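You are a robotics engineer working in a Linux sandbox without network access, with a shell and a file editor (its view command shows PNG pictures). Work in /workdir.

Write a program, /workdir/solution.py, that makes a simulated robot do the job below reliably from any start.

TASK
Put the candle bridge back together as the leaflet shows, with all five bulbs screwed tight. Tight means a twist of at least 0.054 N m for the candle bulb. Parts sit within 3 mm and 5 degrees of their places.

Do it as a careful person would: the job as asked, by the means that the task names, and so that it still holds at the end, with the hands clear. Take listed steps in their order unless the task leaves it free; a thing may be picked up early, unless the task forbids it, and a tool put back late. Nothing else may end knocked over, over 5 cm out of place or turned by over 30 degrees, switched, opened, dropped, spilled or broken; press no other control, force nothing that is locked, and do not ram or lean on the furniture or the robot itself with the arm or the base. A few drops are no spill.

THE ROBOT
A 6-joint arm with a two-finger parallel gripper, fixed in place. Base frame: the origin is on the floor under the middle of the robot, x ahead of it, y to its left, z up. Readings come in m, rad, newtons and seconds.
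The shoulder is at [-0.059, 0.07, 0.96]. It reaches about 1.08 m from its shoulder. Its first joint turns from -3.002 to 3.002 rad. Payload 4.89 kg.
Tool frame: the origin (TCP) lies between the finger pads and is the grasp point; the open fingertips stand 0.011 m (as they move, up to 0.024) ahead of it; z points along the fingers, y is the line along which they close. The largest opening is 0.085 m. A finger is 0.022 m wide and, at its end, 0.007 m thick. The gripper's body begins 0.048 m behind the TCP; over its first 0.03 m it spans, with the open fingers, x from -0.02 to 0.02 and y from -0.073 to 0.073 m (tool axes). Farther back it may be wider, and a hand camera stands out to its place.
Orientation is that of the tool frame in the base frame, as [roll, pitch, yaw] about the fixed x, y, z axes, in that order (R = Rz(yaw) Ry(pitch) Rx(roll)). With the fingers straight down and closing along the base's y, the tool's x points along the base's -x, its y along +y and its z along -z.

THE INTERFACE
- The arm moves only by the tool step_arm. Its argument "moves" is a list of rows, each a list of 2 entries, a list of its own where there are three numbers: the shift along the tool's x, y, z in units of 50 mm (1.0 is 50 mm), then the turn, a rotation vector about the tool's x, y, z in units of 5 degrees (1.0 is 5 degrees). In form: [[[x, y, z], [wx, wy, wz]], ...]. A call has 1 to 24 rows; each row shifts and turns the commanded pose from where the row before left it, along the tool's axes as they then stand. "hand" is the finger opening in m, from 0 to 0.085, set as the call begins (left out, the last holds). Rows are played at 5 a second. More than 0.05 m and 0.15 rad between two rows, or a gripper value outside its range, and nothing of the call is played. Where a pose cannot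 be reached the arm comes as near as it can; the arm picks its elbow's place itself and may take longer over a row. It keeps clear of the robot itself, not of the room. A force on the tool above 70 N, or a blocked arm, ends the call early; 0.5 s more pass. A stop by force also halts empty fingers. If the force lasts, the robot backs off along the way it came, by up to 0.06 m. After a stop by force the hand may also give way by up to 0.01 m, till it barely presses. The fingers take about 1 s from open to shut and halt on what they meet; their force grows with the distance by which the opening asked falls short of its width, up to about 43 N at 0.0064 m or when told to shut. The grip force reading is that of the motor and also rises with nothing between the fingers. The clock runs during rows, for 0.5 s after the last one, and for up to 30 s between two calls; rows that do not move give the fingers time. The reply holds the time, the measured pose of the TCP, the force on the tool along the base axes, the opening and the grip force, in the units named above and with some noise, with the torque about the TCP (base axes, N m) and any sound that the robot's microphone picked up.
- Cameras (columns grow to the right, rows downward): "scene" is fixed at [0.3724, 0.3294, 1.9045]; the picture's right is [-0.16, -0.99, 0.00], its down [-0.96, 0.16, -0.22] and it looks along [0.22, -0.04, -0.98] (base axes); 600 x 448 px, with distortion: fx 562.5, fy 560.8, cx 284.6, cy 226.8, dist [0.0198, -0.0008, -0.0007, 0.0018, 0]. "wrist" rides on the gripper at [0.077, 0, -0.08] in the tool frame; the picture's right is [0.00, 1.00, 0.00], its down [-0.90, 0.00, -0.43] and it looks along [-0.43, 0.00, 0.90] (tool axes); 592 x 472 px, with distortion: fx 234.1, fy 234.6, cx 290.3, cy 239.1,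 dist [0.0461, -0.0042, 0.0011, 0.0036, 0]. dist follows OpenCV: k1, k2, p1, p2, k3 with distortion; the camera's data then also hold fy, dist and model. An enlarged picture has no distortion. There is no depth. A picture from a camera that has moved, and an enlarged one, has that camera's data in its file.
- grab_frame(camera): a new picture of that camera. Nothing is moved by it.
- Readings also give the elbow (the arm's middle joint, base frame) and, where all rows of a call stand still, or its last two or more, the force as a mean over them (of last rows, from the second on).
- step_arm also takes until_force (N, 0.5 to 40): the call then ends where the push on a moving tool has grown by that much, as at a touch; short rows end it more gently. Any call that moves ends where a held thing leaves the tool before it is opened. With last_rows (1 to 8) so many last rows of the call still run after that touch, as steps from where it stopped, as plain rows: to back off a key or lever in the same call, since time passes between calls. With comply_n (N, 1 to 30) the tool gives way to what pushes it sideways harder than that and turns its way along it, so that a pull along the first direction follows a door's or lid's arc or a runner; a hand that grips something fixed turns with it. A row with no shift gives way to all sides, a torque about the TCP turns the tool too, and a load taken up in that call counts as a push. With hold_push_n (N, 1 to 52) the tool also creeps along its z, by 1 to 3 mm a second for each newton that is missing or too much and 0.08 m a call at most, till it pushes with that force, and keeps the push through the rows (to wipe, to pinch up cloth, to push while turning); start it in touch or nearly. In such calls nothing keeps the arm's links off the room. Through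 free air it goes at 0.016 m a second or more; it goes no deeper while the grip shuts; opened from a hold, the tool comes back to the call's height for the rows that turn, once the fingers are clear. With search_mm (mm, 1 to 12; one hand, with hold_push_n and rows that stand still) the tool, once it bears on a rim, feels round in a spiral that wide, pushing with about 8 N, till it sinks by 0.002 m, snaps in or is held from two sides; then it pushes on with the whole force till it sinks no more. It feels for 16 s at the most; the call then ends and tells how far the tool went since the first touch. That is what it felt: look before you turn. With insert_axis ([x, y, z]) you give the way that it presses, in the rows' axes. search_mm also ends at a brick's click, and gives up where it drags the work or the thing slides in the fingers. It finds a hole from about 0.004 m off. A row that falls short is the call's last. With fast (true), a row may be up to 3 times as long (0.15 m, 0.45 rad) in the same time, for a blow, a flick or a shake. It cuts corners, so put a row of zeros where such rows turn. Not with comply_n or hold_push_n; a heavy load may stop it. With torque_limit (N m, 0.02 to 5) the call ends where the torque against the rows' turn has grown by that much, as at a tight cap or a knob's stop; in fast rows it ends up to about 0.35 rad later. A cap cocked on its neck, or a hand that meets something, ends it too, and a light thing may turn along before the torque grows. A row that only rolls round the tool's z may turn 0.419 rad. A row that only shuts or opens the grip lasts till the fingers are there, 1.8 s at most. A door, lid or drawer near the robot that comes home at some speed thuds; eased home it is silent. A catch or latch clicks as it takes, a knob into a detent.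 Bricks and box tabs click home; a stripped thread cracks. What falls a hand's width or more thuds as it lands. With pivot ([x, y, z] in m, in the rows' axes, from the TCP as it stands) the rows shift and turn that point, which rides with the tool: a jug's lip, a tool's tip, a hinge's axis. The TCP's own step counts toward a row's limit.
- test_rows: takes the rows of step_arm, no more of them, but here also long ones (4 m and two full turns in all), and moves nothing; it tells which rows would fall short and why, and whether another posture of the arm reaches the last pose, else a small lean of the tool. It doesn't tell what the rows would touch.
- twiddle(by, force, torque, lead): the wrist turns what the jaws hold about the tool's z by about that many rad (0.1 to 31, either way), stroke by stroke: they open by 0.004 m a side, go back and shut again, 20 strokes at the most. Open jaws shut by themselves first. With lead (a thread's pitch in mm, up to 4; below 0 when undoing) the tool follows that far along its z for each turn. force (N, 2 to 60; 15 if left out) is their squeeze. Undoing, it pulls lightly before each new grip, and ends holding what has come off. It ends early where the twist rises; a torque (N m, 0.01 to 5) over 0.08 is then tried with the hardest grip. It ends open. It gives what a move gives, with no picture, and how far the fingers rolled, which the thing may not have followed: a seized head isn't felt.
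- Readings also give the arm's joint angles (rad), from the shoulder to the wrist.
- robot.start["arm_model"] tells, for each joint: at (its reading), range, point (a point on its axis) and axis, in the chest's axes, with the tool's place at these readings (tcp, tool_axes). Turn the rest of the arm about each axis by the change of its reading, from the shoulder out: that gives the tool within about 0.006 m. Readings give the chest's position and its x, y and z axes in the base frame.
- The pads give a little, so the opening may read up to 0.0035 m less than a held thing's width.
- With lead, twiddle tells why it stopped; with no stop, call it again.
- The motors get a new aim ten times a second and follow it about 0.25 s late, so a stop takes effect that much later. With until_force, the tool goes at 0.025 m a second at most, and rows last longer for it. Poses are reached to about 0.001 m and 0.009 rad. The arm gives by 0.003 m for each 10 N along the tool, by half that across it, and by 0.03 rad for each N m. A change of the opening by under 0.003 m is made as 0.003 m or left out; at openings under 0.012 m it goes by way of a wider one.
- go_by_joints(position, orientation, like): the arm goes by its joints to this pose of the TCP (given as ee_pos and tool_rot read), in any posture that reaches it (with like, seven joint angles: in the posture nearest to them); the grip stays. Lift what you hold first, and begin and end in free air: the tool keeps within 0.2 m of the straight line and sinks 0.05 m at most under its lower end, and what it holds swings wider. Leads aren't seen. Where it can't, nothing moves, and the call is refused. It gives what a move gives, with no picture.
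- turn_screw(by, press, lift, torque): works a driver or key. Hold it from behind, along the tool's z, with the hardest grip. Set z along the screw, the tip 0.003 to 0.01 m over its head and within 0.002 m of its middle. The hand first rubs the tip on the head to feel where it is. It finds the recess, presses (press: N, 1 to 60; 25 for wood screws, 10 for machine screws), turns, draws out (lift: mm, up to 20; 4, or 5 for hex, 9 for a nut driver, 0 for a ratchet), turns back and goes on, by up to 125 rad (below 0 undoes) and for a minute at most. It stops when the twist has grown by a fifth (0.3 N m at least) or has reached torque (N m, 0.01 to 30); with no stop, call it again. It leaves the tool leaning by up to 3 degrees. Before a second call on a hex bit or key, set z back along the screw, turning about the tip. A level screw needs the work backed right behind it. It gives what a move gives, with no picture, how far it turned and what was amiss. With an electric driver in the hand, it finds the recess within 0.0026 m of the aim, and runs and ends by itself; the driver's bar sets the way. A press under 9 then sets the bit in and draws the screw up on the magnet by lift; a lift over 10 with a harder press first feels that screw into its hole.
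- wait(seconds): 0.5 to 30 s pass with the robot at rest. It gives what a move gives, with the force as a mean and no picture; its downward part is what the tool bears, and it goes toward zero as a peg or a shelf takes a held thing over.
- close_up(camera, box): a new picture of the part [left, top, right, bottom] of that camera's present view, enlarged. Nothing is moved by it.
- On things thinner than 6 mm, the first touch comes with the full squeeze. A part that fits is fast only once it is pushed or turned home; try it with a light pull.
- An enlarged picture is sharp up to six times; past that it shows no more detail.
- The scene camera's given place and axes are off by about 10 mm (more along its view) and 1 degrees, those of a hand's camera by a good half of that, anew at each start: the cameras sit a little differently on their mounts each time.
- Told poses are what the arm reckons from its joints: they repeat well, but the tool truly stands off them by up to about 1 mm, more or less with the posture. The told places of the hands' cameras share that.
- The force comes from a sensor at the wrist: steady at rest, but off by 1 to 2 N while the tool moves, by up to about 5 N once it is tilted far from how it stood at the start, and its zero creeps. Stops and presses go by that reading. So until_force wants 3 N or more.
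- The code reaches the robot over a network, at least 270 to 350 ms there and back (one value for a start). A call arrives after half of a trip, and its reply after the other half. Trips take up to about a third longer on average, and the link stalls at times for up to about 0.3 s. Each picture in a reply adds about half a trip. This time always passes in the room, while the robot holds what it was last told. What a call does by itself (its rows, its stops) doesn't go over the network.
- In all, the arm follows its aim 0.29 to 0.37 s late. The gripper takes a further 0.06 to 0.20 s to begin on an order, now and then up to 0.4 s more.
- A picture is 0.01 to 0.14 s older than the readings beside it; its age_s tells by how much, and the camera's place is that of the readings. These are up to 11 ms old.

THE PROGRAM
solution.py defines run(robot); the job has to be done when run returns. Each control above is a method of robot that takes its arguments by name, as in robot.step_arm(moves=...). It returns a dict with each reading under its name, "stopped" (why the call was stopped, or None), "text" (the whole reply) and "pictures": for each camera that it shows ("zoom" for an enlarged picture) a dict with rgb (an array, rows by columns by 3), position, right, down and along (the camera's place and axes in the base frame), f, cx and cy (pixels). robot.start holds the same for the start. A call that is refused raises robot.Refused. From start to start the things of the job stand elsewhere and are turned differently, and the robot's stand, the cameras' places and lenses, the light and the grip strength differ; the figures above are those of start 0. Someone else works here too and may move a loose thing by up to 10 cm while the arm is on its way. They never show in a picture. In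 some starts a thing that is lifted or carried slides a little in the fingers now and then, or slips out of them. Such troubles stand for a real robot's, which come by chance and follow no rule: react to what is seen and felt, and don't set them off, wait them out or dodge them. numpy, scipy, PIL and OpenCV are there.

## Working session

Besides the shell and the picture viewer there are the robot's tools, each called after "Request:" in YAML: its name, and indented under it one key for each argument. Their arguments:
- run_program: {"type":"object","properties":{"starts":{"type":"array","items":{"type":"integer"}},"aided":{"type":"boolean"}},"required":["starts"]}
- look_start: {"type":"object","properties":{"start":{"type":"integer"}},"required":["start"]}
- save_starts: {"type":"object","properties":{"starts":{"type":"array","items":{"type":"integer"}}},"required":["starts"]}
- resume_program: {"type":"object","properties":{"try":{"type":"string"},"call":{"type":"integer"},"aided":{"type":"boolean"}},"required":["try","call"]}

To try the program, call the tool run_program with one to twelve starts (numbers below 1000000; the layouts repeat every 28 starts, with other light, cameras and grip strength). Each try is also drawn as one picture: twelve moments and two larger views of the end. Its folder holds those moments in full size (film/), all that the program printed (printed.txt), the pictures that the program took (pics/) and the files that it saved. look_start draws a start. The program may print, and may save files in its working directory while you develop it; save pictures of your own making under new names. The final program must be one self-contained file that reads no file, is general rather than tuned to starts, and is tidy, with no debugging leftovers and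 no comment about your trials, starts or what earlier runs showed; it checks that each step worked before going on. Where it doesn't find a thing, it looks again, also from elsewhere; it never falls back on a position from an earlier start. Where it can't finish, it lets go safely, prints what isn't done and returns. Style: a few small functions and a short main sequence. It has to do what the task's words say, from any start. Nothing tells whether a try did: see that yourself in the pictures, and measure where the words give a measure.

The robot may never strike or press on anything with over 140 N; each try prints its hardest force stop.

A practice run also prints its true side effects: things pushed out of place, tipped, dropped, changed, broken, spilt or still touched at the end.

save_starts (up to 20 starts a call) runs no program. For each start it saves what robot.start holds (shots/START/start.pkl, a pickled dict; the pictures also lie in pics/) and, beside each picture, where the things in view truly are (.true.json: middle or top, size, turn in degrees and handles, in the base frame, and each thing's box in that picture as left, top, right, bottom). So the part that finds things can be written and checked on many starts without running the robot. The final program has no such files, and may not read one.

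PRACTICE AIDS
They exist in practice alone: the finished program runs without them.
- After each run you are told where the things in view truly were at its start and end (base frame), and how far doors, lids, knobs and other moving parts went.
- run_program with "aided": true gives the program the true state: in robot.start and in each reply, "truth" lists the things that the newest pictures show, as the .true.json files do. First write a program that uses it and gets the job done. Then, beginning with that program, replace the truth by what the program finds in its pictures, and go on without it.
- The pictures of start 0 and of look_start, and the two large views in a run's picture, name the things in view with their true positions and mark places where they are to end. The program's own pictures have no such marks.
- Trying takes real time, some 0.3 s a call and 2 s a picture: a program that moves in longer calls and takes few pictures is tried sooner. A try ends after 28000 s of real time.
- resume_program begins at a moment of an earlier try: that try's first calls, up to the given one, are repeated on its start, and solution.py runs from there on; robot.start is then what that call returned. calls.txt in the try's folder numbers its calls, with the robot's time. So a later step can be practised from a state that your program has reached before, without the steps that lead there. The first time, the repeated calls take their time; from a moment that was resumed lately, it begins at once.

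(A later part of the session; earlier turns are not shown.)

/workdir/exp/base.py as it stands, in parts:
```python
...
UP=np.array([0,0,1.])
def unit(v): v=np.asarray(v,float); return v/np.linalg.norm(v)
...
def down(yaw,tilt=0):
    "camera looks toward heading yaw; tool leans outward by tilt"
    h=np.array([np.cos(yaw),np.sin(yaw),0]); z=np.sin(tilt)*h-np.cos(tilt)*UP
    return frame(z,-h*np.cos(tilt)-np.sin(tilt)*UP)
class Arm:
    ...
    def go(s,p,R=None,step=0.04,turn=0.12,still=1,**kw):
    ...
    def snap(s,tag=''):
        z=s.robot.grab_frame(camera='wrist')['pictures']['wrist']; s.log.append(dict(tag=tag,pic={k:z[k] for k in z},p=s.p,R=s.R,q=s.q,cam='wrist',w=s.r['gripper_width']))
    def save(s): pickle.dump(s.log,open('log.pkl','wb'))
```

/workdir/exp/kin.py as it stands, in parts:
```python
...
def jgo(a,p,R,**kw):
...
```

View /tmp/m0.png

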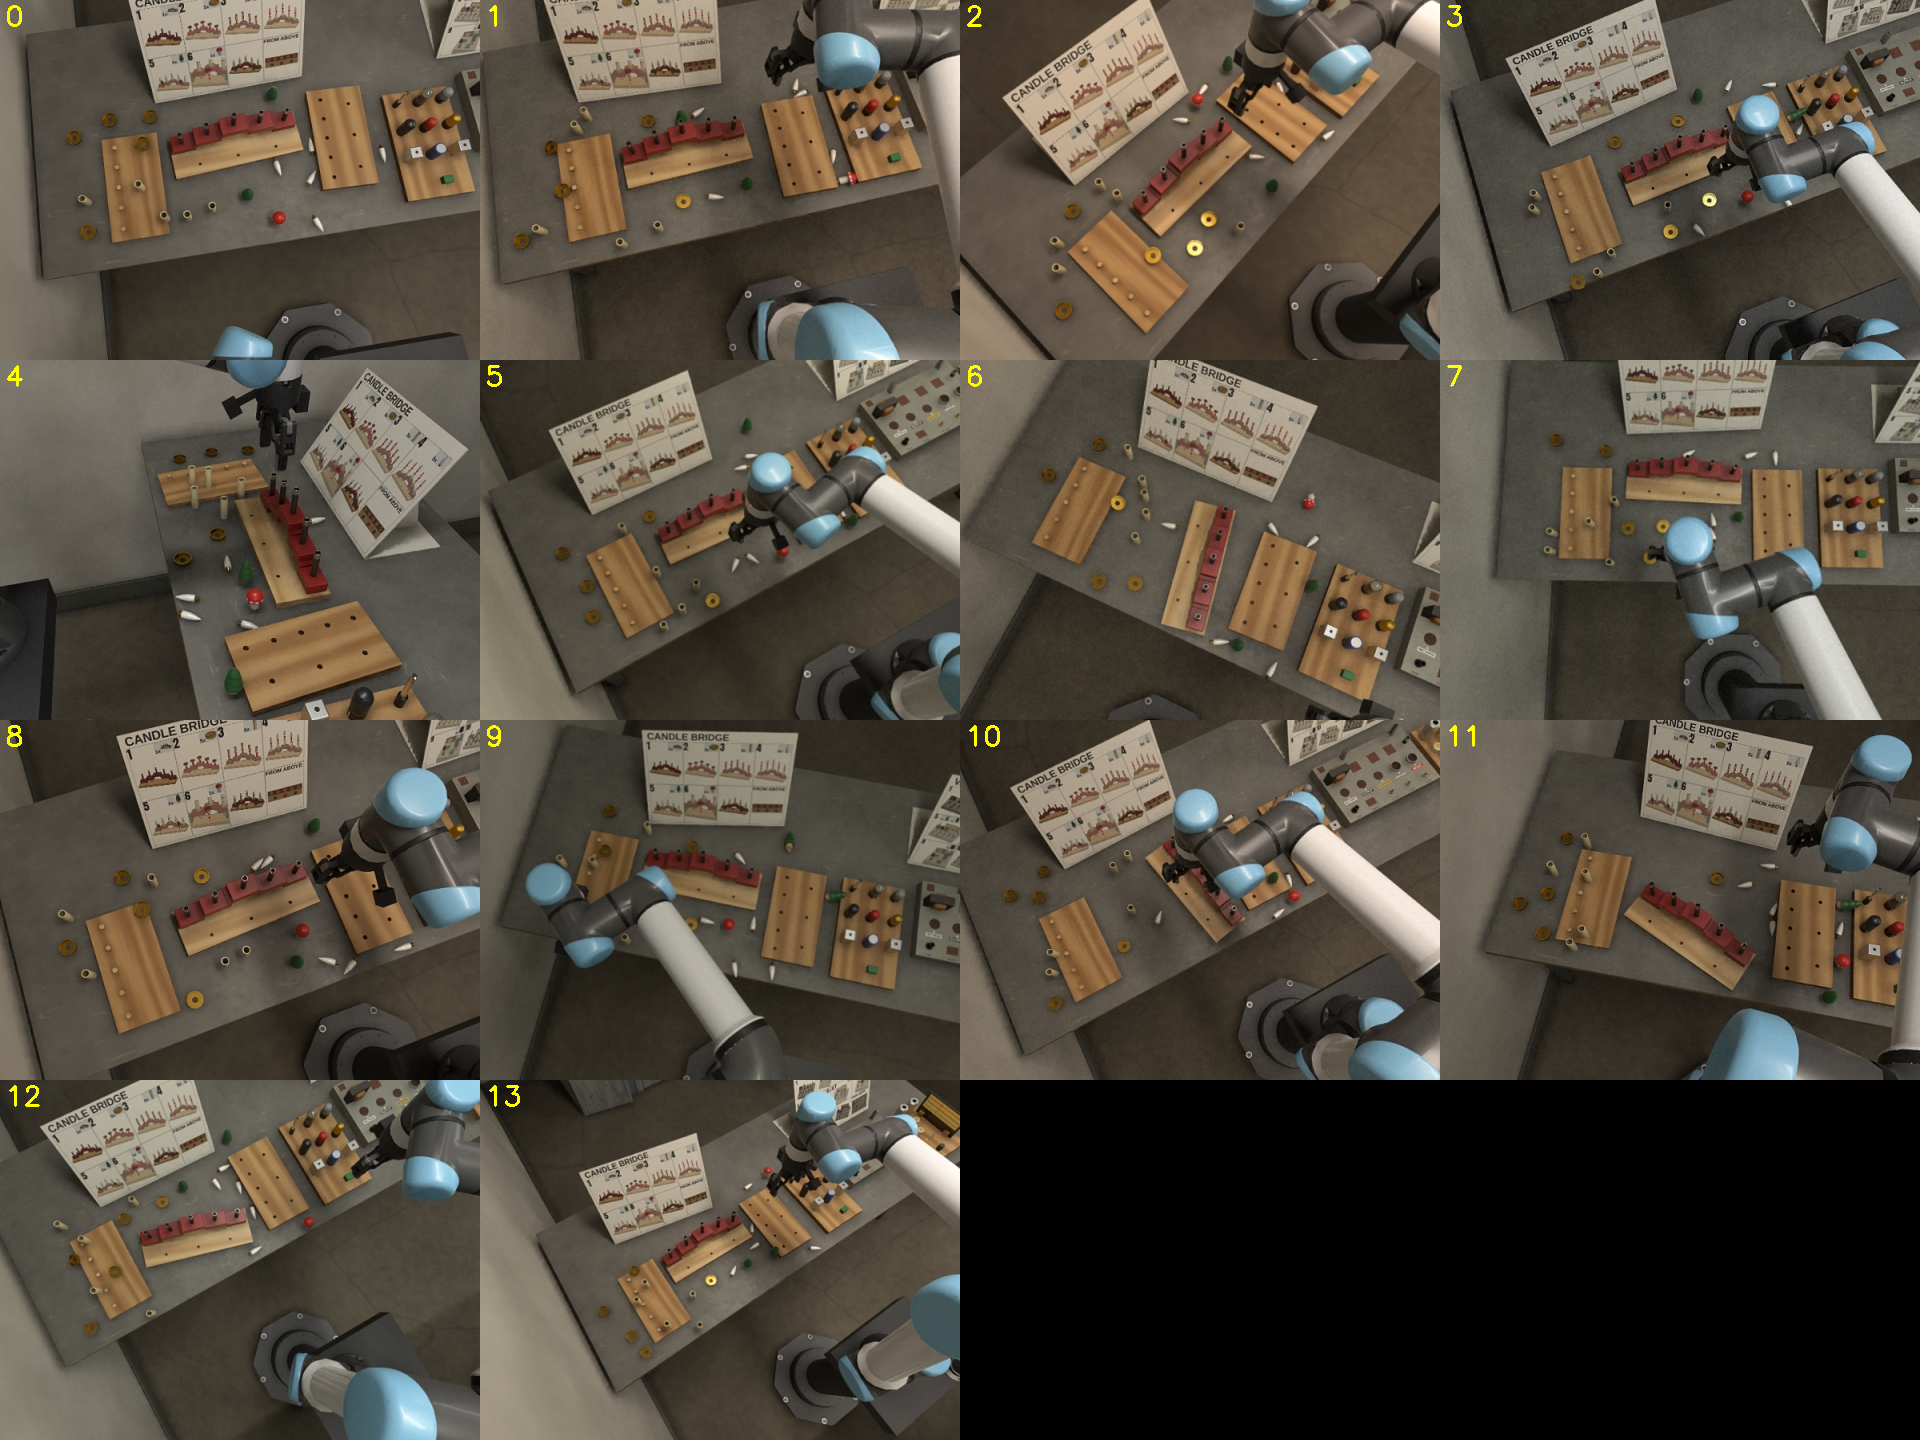

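View /tmp/m1.png

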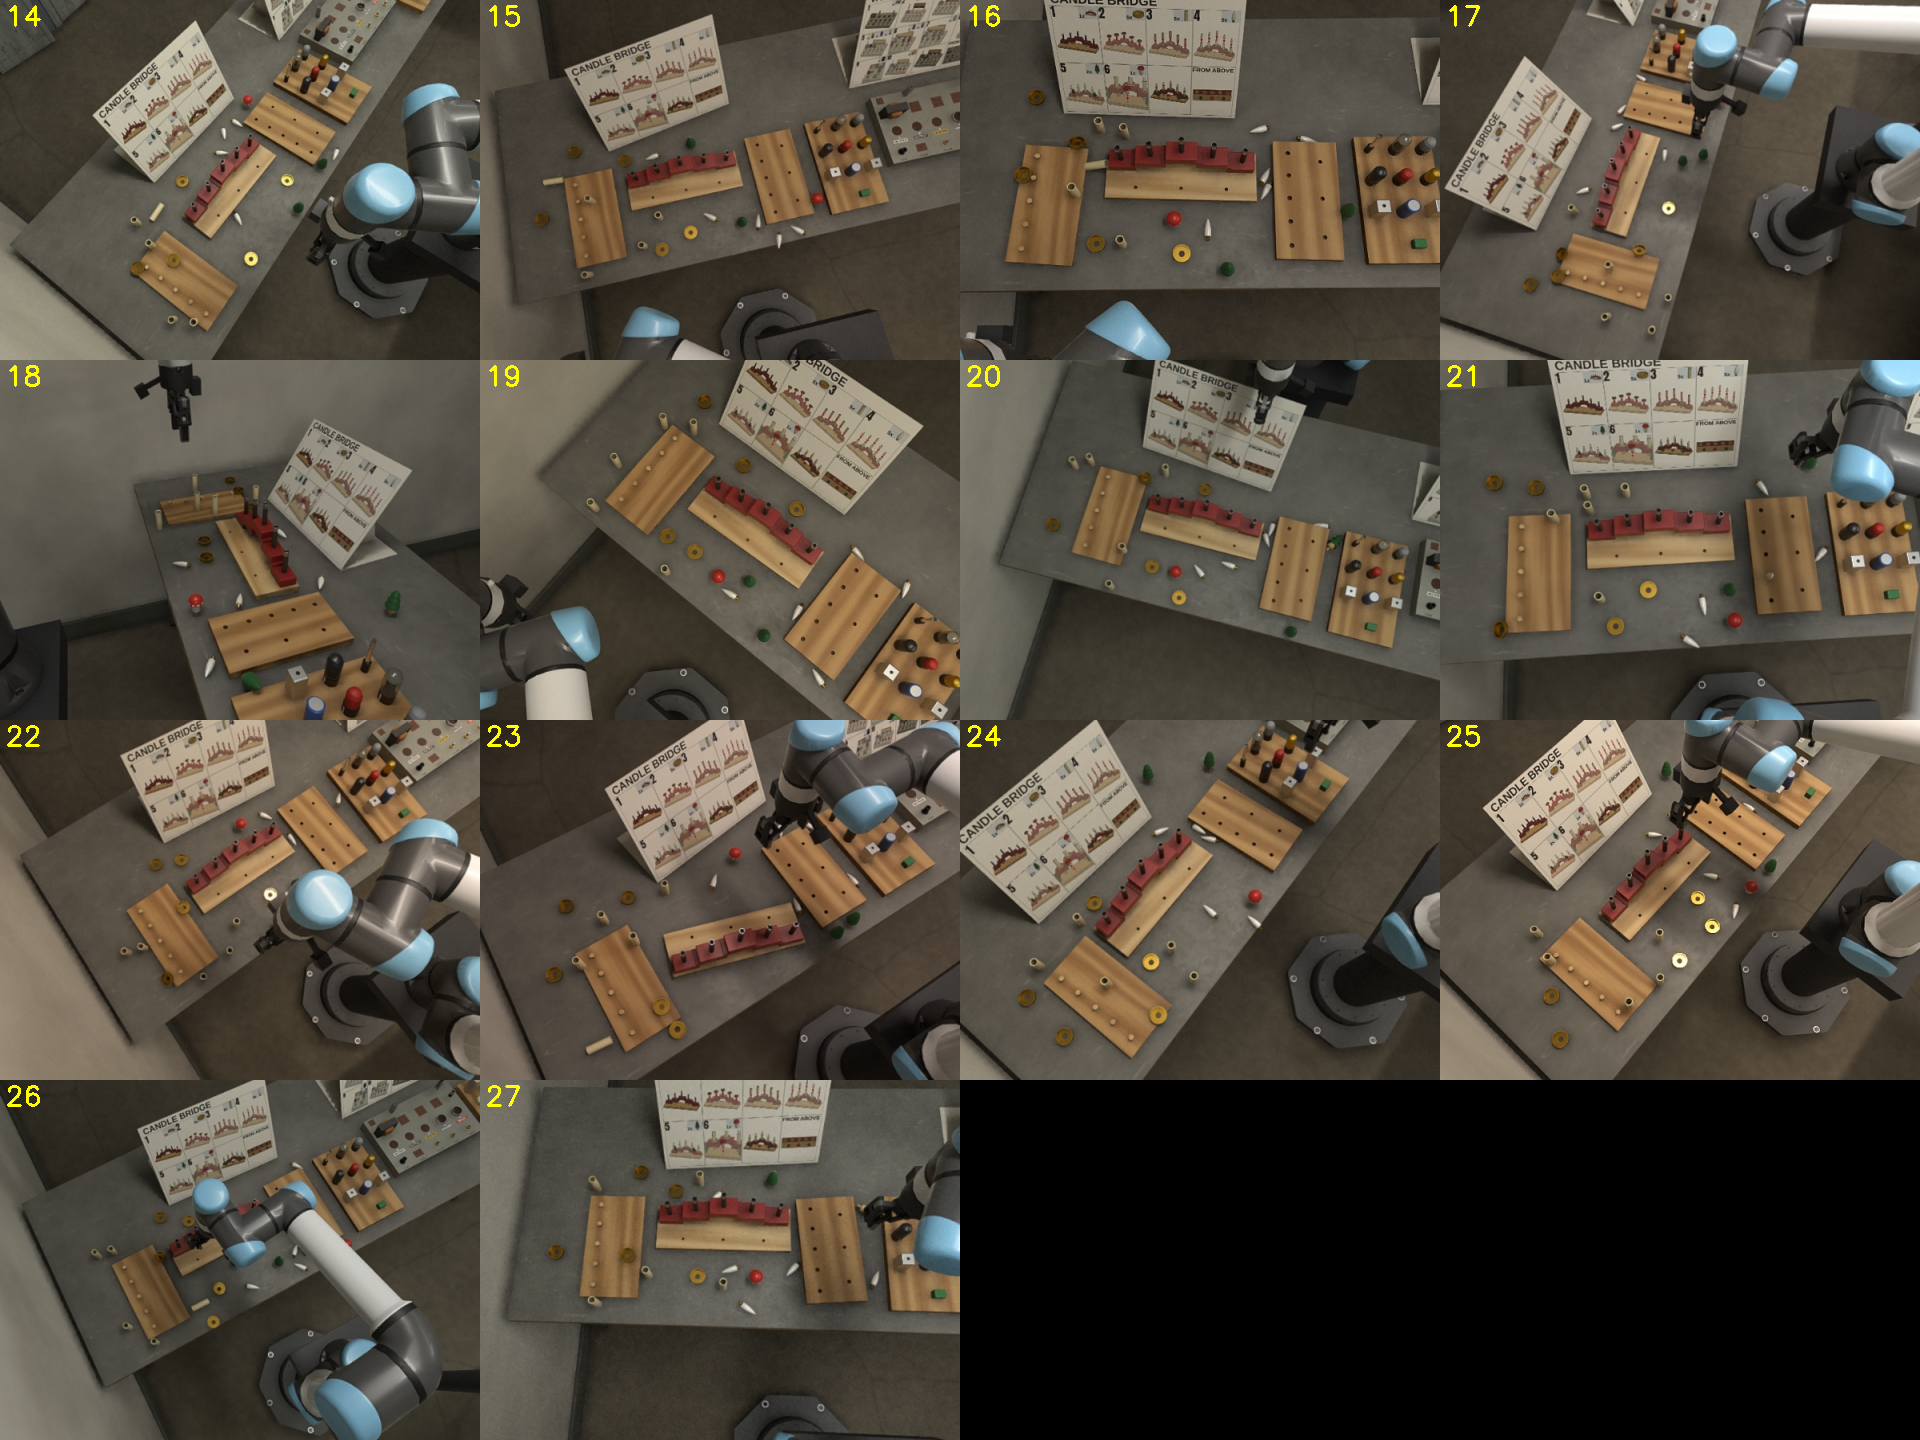

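```bash
cd /workdir; ls exp; python3 - <<'E'
import pickle, json, numpy as np
for s in range(28):
    d=pickle.load(open(f'shots/{s}/start.pkl','rb')); p=d['pictures']['scene']
    aim=np.array(p['position'])+np.array(p['along'])*(0.74-p['position'][2])/p['along'][2]
    T=json.load(open(f'shots/{s}/pics/000_scene.true.json'))['things']
    b=[t for t in T if t['name']=='candle bridge']
    print(s,np.round(d['chest position'],3),'tcp',np.round(d['ee_pos'],2),'q',np.round(np.delete(d['joint angles'],2),1),'aim',np.round(aim[:2],2),'br',np.round(b[0]['centre'][:2],2) if b else None,round(b[0]['yaw']) if b else None)
print(sorted(set(t['name'] for t in T)))
E
cat runs/009_start0/calls.txt | head -60; ls runs/009_start0
```

```text
base.py
e1.py
e2.py
e3.py
e4.py
e5.py
kin.py
0 [-0.    0.    0.96] tcp [0.19 0.48 1.01] q [1.  0.  1.9 1.9 1.6 1. ] aim [0.63 0.29] br [0.73 0.24] -85
1 [ 0.   -0.    0.96] tcp [0.56 0.01 1.11] q [-0.3 -0.   1.7  1.7  1.6 -0.3] aim [0.48 0.2 ] br [0.58 0.25] -88
2 [0.   0.   0.96] tcp [0.64 0.05 1.06] q [-0.1  0.2  1.6  1.8  1.6 -0.1] aim [0.71 0.19] br [0.69 0.18] -91
3 [-0.   -0.    0.96] tcp [0.55 0.13 1.01] q [-0.   0.   1.9  1.9  1.6 -0. ] aim [0.66 0.27] br [0.67 0.21] -88
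4 [0.   0.   0.96] tcp [0.62 0.15 1.  ] q [0.  0.2 1.7 1.9 1.6 0. ] aim [0.55 0.23] br [0.66 0.16] -91
5 [0.   0.   0.96] tcp [0.53 0.24 1.06] q [0.2 0.1 1.7 1.8 1.6 0.2] aim [0.64 0.31] br [0.69 0.26] -93
6 [0.   0.   0.96] tcp [ 0.42 -0.25  1.11] q [-0.9 -0.2  1.8  1.6  1.6 -0.9] aim [0.71 0.16] br [0.64 0.1 ] -171
7 [-0.    0.    0.96] tcp [0.5  0.29 1.01] q [0.3 0.1 1.8 1.9 1.6 0.3] aim [0.57 0.33] br [0.75 0.27] -92
8 [ 0.   -0.    0.96] tcp [0.54 0.16 1.04] q [0.1 0.  1.8 1.8 1.6 0. ] aim [0.63 0.38] br [0.6  0.32] -87
9 [-0.    0.    0.96] tcp [0.35 0.5  1.04] q [0.8 0.2 1.6 1.8 1.6 0.8] aim [0.53 0.25] br [0.6  0.28] -90
10 [-0.   -0.    0.96] tcp [0.57 0.21 1.05] q [0.1 0.1 1.7 1.8 1.6 0.1] aim [0.56 0.22] br [0.61 0.18] -169
11 [-0.    0.    0.96] tcp [0.62 0.   1.05] q [-0.2  0.1  1.7  1.8  1.6 -0.2] aim [0.58 0.31] br [0.49 0.24] -115
12 [-0.    0.    0.96] tcp [ 0.54 -0.25  1.08] q [-0.7  0.1  1.6  1.7  1.6 -0.7] aim [0.55 0.16] br [0.66 0.18] -106
13 [ 0.   -0.    0.96] tcp [0.64 0.   1.05] q [-0.2  0.2  1.6  1.8  1.6 -0.2] aim [0.67 0.27] br [0.71 0.25] -91
14 [-0.    0.    0.96] tcp [0.4  0.36 1.08] q [ 0.5 -0.   1.8  1.7  1.6  0.5] aim [0.7  0.26] br [0.7  0.28] -92
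15 [-0.    0.    0.96] tcp [0.23 0.49 1.06] q [1.  0.1 1.7 1.8 1.6 1. ] aim [0.64 0.16] br [0.66 0.23] -90
16 [-0.    0.    0.96] tcp [0.26 0.36 1.1 ] q [ 0.7 -0.2  1.9  1.6  1.6  0.7] aim [0.67 0.11] br [0.66 0.12] -92
17 [ 0.   -0.    0.96] tcp [0.57 0.1  1.03] q [-0.1  0.1  1.8  1.9  1.6 -0.1] aim [0.62 0.2 ] br [0.76 0.23] -90
18 [ 0.   -0.    0.96] tcp [0.5  0.39 1.08] q [0.5 0.2 1.5 1.7 1.6 0.5] aim [0.61 0.35] br [0.66 0.28] -91
19 [ 0.   -0.    0.96] tcp [0.18 0.42 1.01] q [ 1.  -0.1  2.   1.9  1.6  1. ] aim [0.56 0.26] br [0.65 0.18] -88
20 [ 0.   -0.    0.96] tcp [0.15 0.41 1.11] q [ 1.  -0.2  1.8  1.6  1.6  1. ] aim [0.29 0.68] br [0.23 0.64] 180
21 [-0.   -0.    0.96] tcp [ 0.61 -0.07  1.09] q [-0.4  0.1  1.6  1.7  1.6 -0.4] aim [0.56 0.23] br [0.56 0.23] -90
22 [-0.    0.    0.96] tcp [0.41 0.31 1.09] q [ 0.4 -0.1  1.8  1.7  1.6  0.4] aim [0.6  0.32] br [0.66 0.23] -90
23 [-0.    0.    0.96] tcp [0.58 0.13 1.04] q [-0.   0.1  1.7  1.8  1.6 -0. ] aim [0.64 0.29] br [0.51 0.28] 73
24 [ 0.   -0.    0.96] tcp [ 0.53 -0.1   1.04] q [-0.5 -0.   1.9  1.8  1.6 -0.5] aim [0.6 0.3] br [0.67 0.34] -90
25 [-0.   -0.    0.96] tcp [0.53 0.18 1.02] q [0.1 0.  1.9 1.9 1.6 0.1] aim [0.52 0.32] br [0.56 0.28] -90
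26 [0.   0.   0.96] tcp [0.53 0.19 1.04] q [0.1 0.  1.8 1.8 1.6 0.1] aim [0.47 0.17] br [0.6  0.13] -90
27 [ 0.   -0.    0.96] tcp [ 0.56 -0.04  1.06] q [-0.4 -0.   1.8  1.8  1.6 -0.4] aim [0.56 0.29] br [0.66 0.28] -90
['candle bridge', 'candle bulb', 'candle sleeve', 'drip ring', 'fir tree', 'toadstool']
1 1.3 s step_arm
2 4.6 s step_arm
3 6.4 s step_arm
4 8.7 s step_arm
5 11.7 s step_arm
6 13.9 s step_arm
7 15.7 s step_arm
8 16.1 s close_up
9 18.4 s step_arm
10 22.1 s step_arm
11 24.0 s step_arm
12 25.4 s step_arm
13 25.8 s close_up
14 27.6 s step_arm
15 28.0 s close_up
16 30.0 s step_arm
17 31.7 s step_arm
18 33.2 s step_arm
19 35.5 s step_arm
20 37.0 s step_arm
21 39.1 s step_arm
22 42.0 s step_arm
23 43.9 s step_arm
24 45.8 s step_arm
25 46.1 s close_up
26 48.1 s step_arm
27 50.4 s step_arm
28 52.0 s step_arm
29 53.5 s step_arm
30 53.9 s close_up
31 58.1 s step_arm
32 58.4 s close_up
33 60.4 s step_arm
34 62.1 s step_arm
35 63.9 s step_arm
36 69.7 s step_arm
37 71.0 s step_arm
38 73.6 s step_arm
39 76.4 s step_arm
40 78.3 s step_arm
41 80.2 s step_arm
42 80.5 s close_up
43 82.8 s step_arm
44 88.4 s step_arm
45 90.2 s step_arm
46 91.7 s step_arm
47 92.1 s close_up
48 94.1 s step_arm
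49 94.5 s close_up
50 96.3 s step_arm
51 96.7 s close_up
52 98.4 s step_arm
53 98.8 s close_up
54 100.7 s step_arm
55 103.0 s step_arm
56 104.6 s step_arm
57 108.0 s step_arm
58 108.5 s close_up
59 174.8 s twiddle
60 175.3 s close_up
calls.txt
film
film.png
log.pkl
pics
printed.txt
solution.py
```

```bash
cd /workdir; mkdir -p src; cat > exp/e6.py <<'E'
def run(robot):
    a=Arm(robot); p=robot.start['pictures']['scene']
    aim=np.array(p['position'])+np.array(p['along'])*(0.74-p['position'][2])/p['along'][2]
    t0=time.time()
    a.go([a.p[0],a.p[1],1.19])
    h=unit([aim[0]-0.06,aim[1],0]); l=np.cross(UP,h)
    order=[-1,0,1] if a.p@l<aim@l else [1,0,-1]
    for k in order:
        c=aim-0.13*h+0.27*k*l; c[2]=1.19
        yaw=np.arctan2(c[1],c[0]+0.6*h[0])*0+np.arctan2(h[1],h[0])
        jgo(a,c+0.077*h,down(yaw))
        a.snap('full')
        for box in ([0,0,310,290],[282,0,592,290]):
            z=robot.close_up(camera='wrist',box=box)['pictures']['zoom']
            a.log.append(dict(tag='tile',pic={k:z[k] for k in z},p=a.p,R=a.R,q=a.q,cam='wrist',w=0.085))
        z=robot.grab_frame(camera='scene')['pictures']['scene']
        a.log.append(dict(tag='scene',pic={k:z[k] for k in z},p=a.p,R=a.R,q=a.q,cam='scene',w=0.085))
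    a.save(); print(a.log[1]['pic']['rgb'].shape,a.log[1]['pic']['f'],round(t0%10000),round(time.time()-t0))
E
cat exp/base.py exp/kin.py exp/e6.py > solution.py
```

```text
(no output)
```

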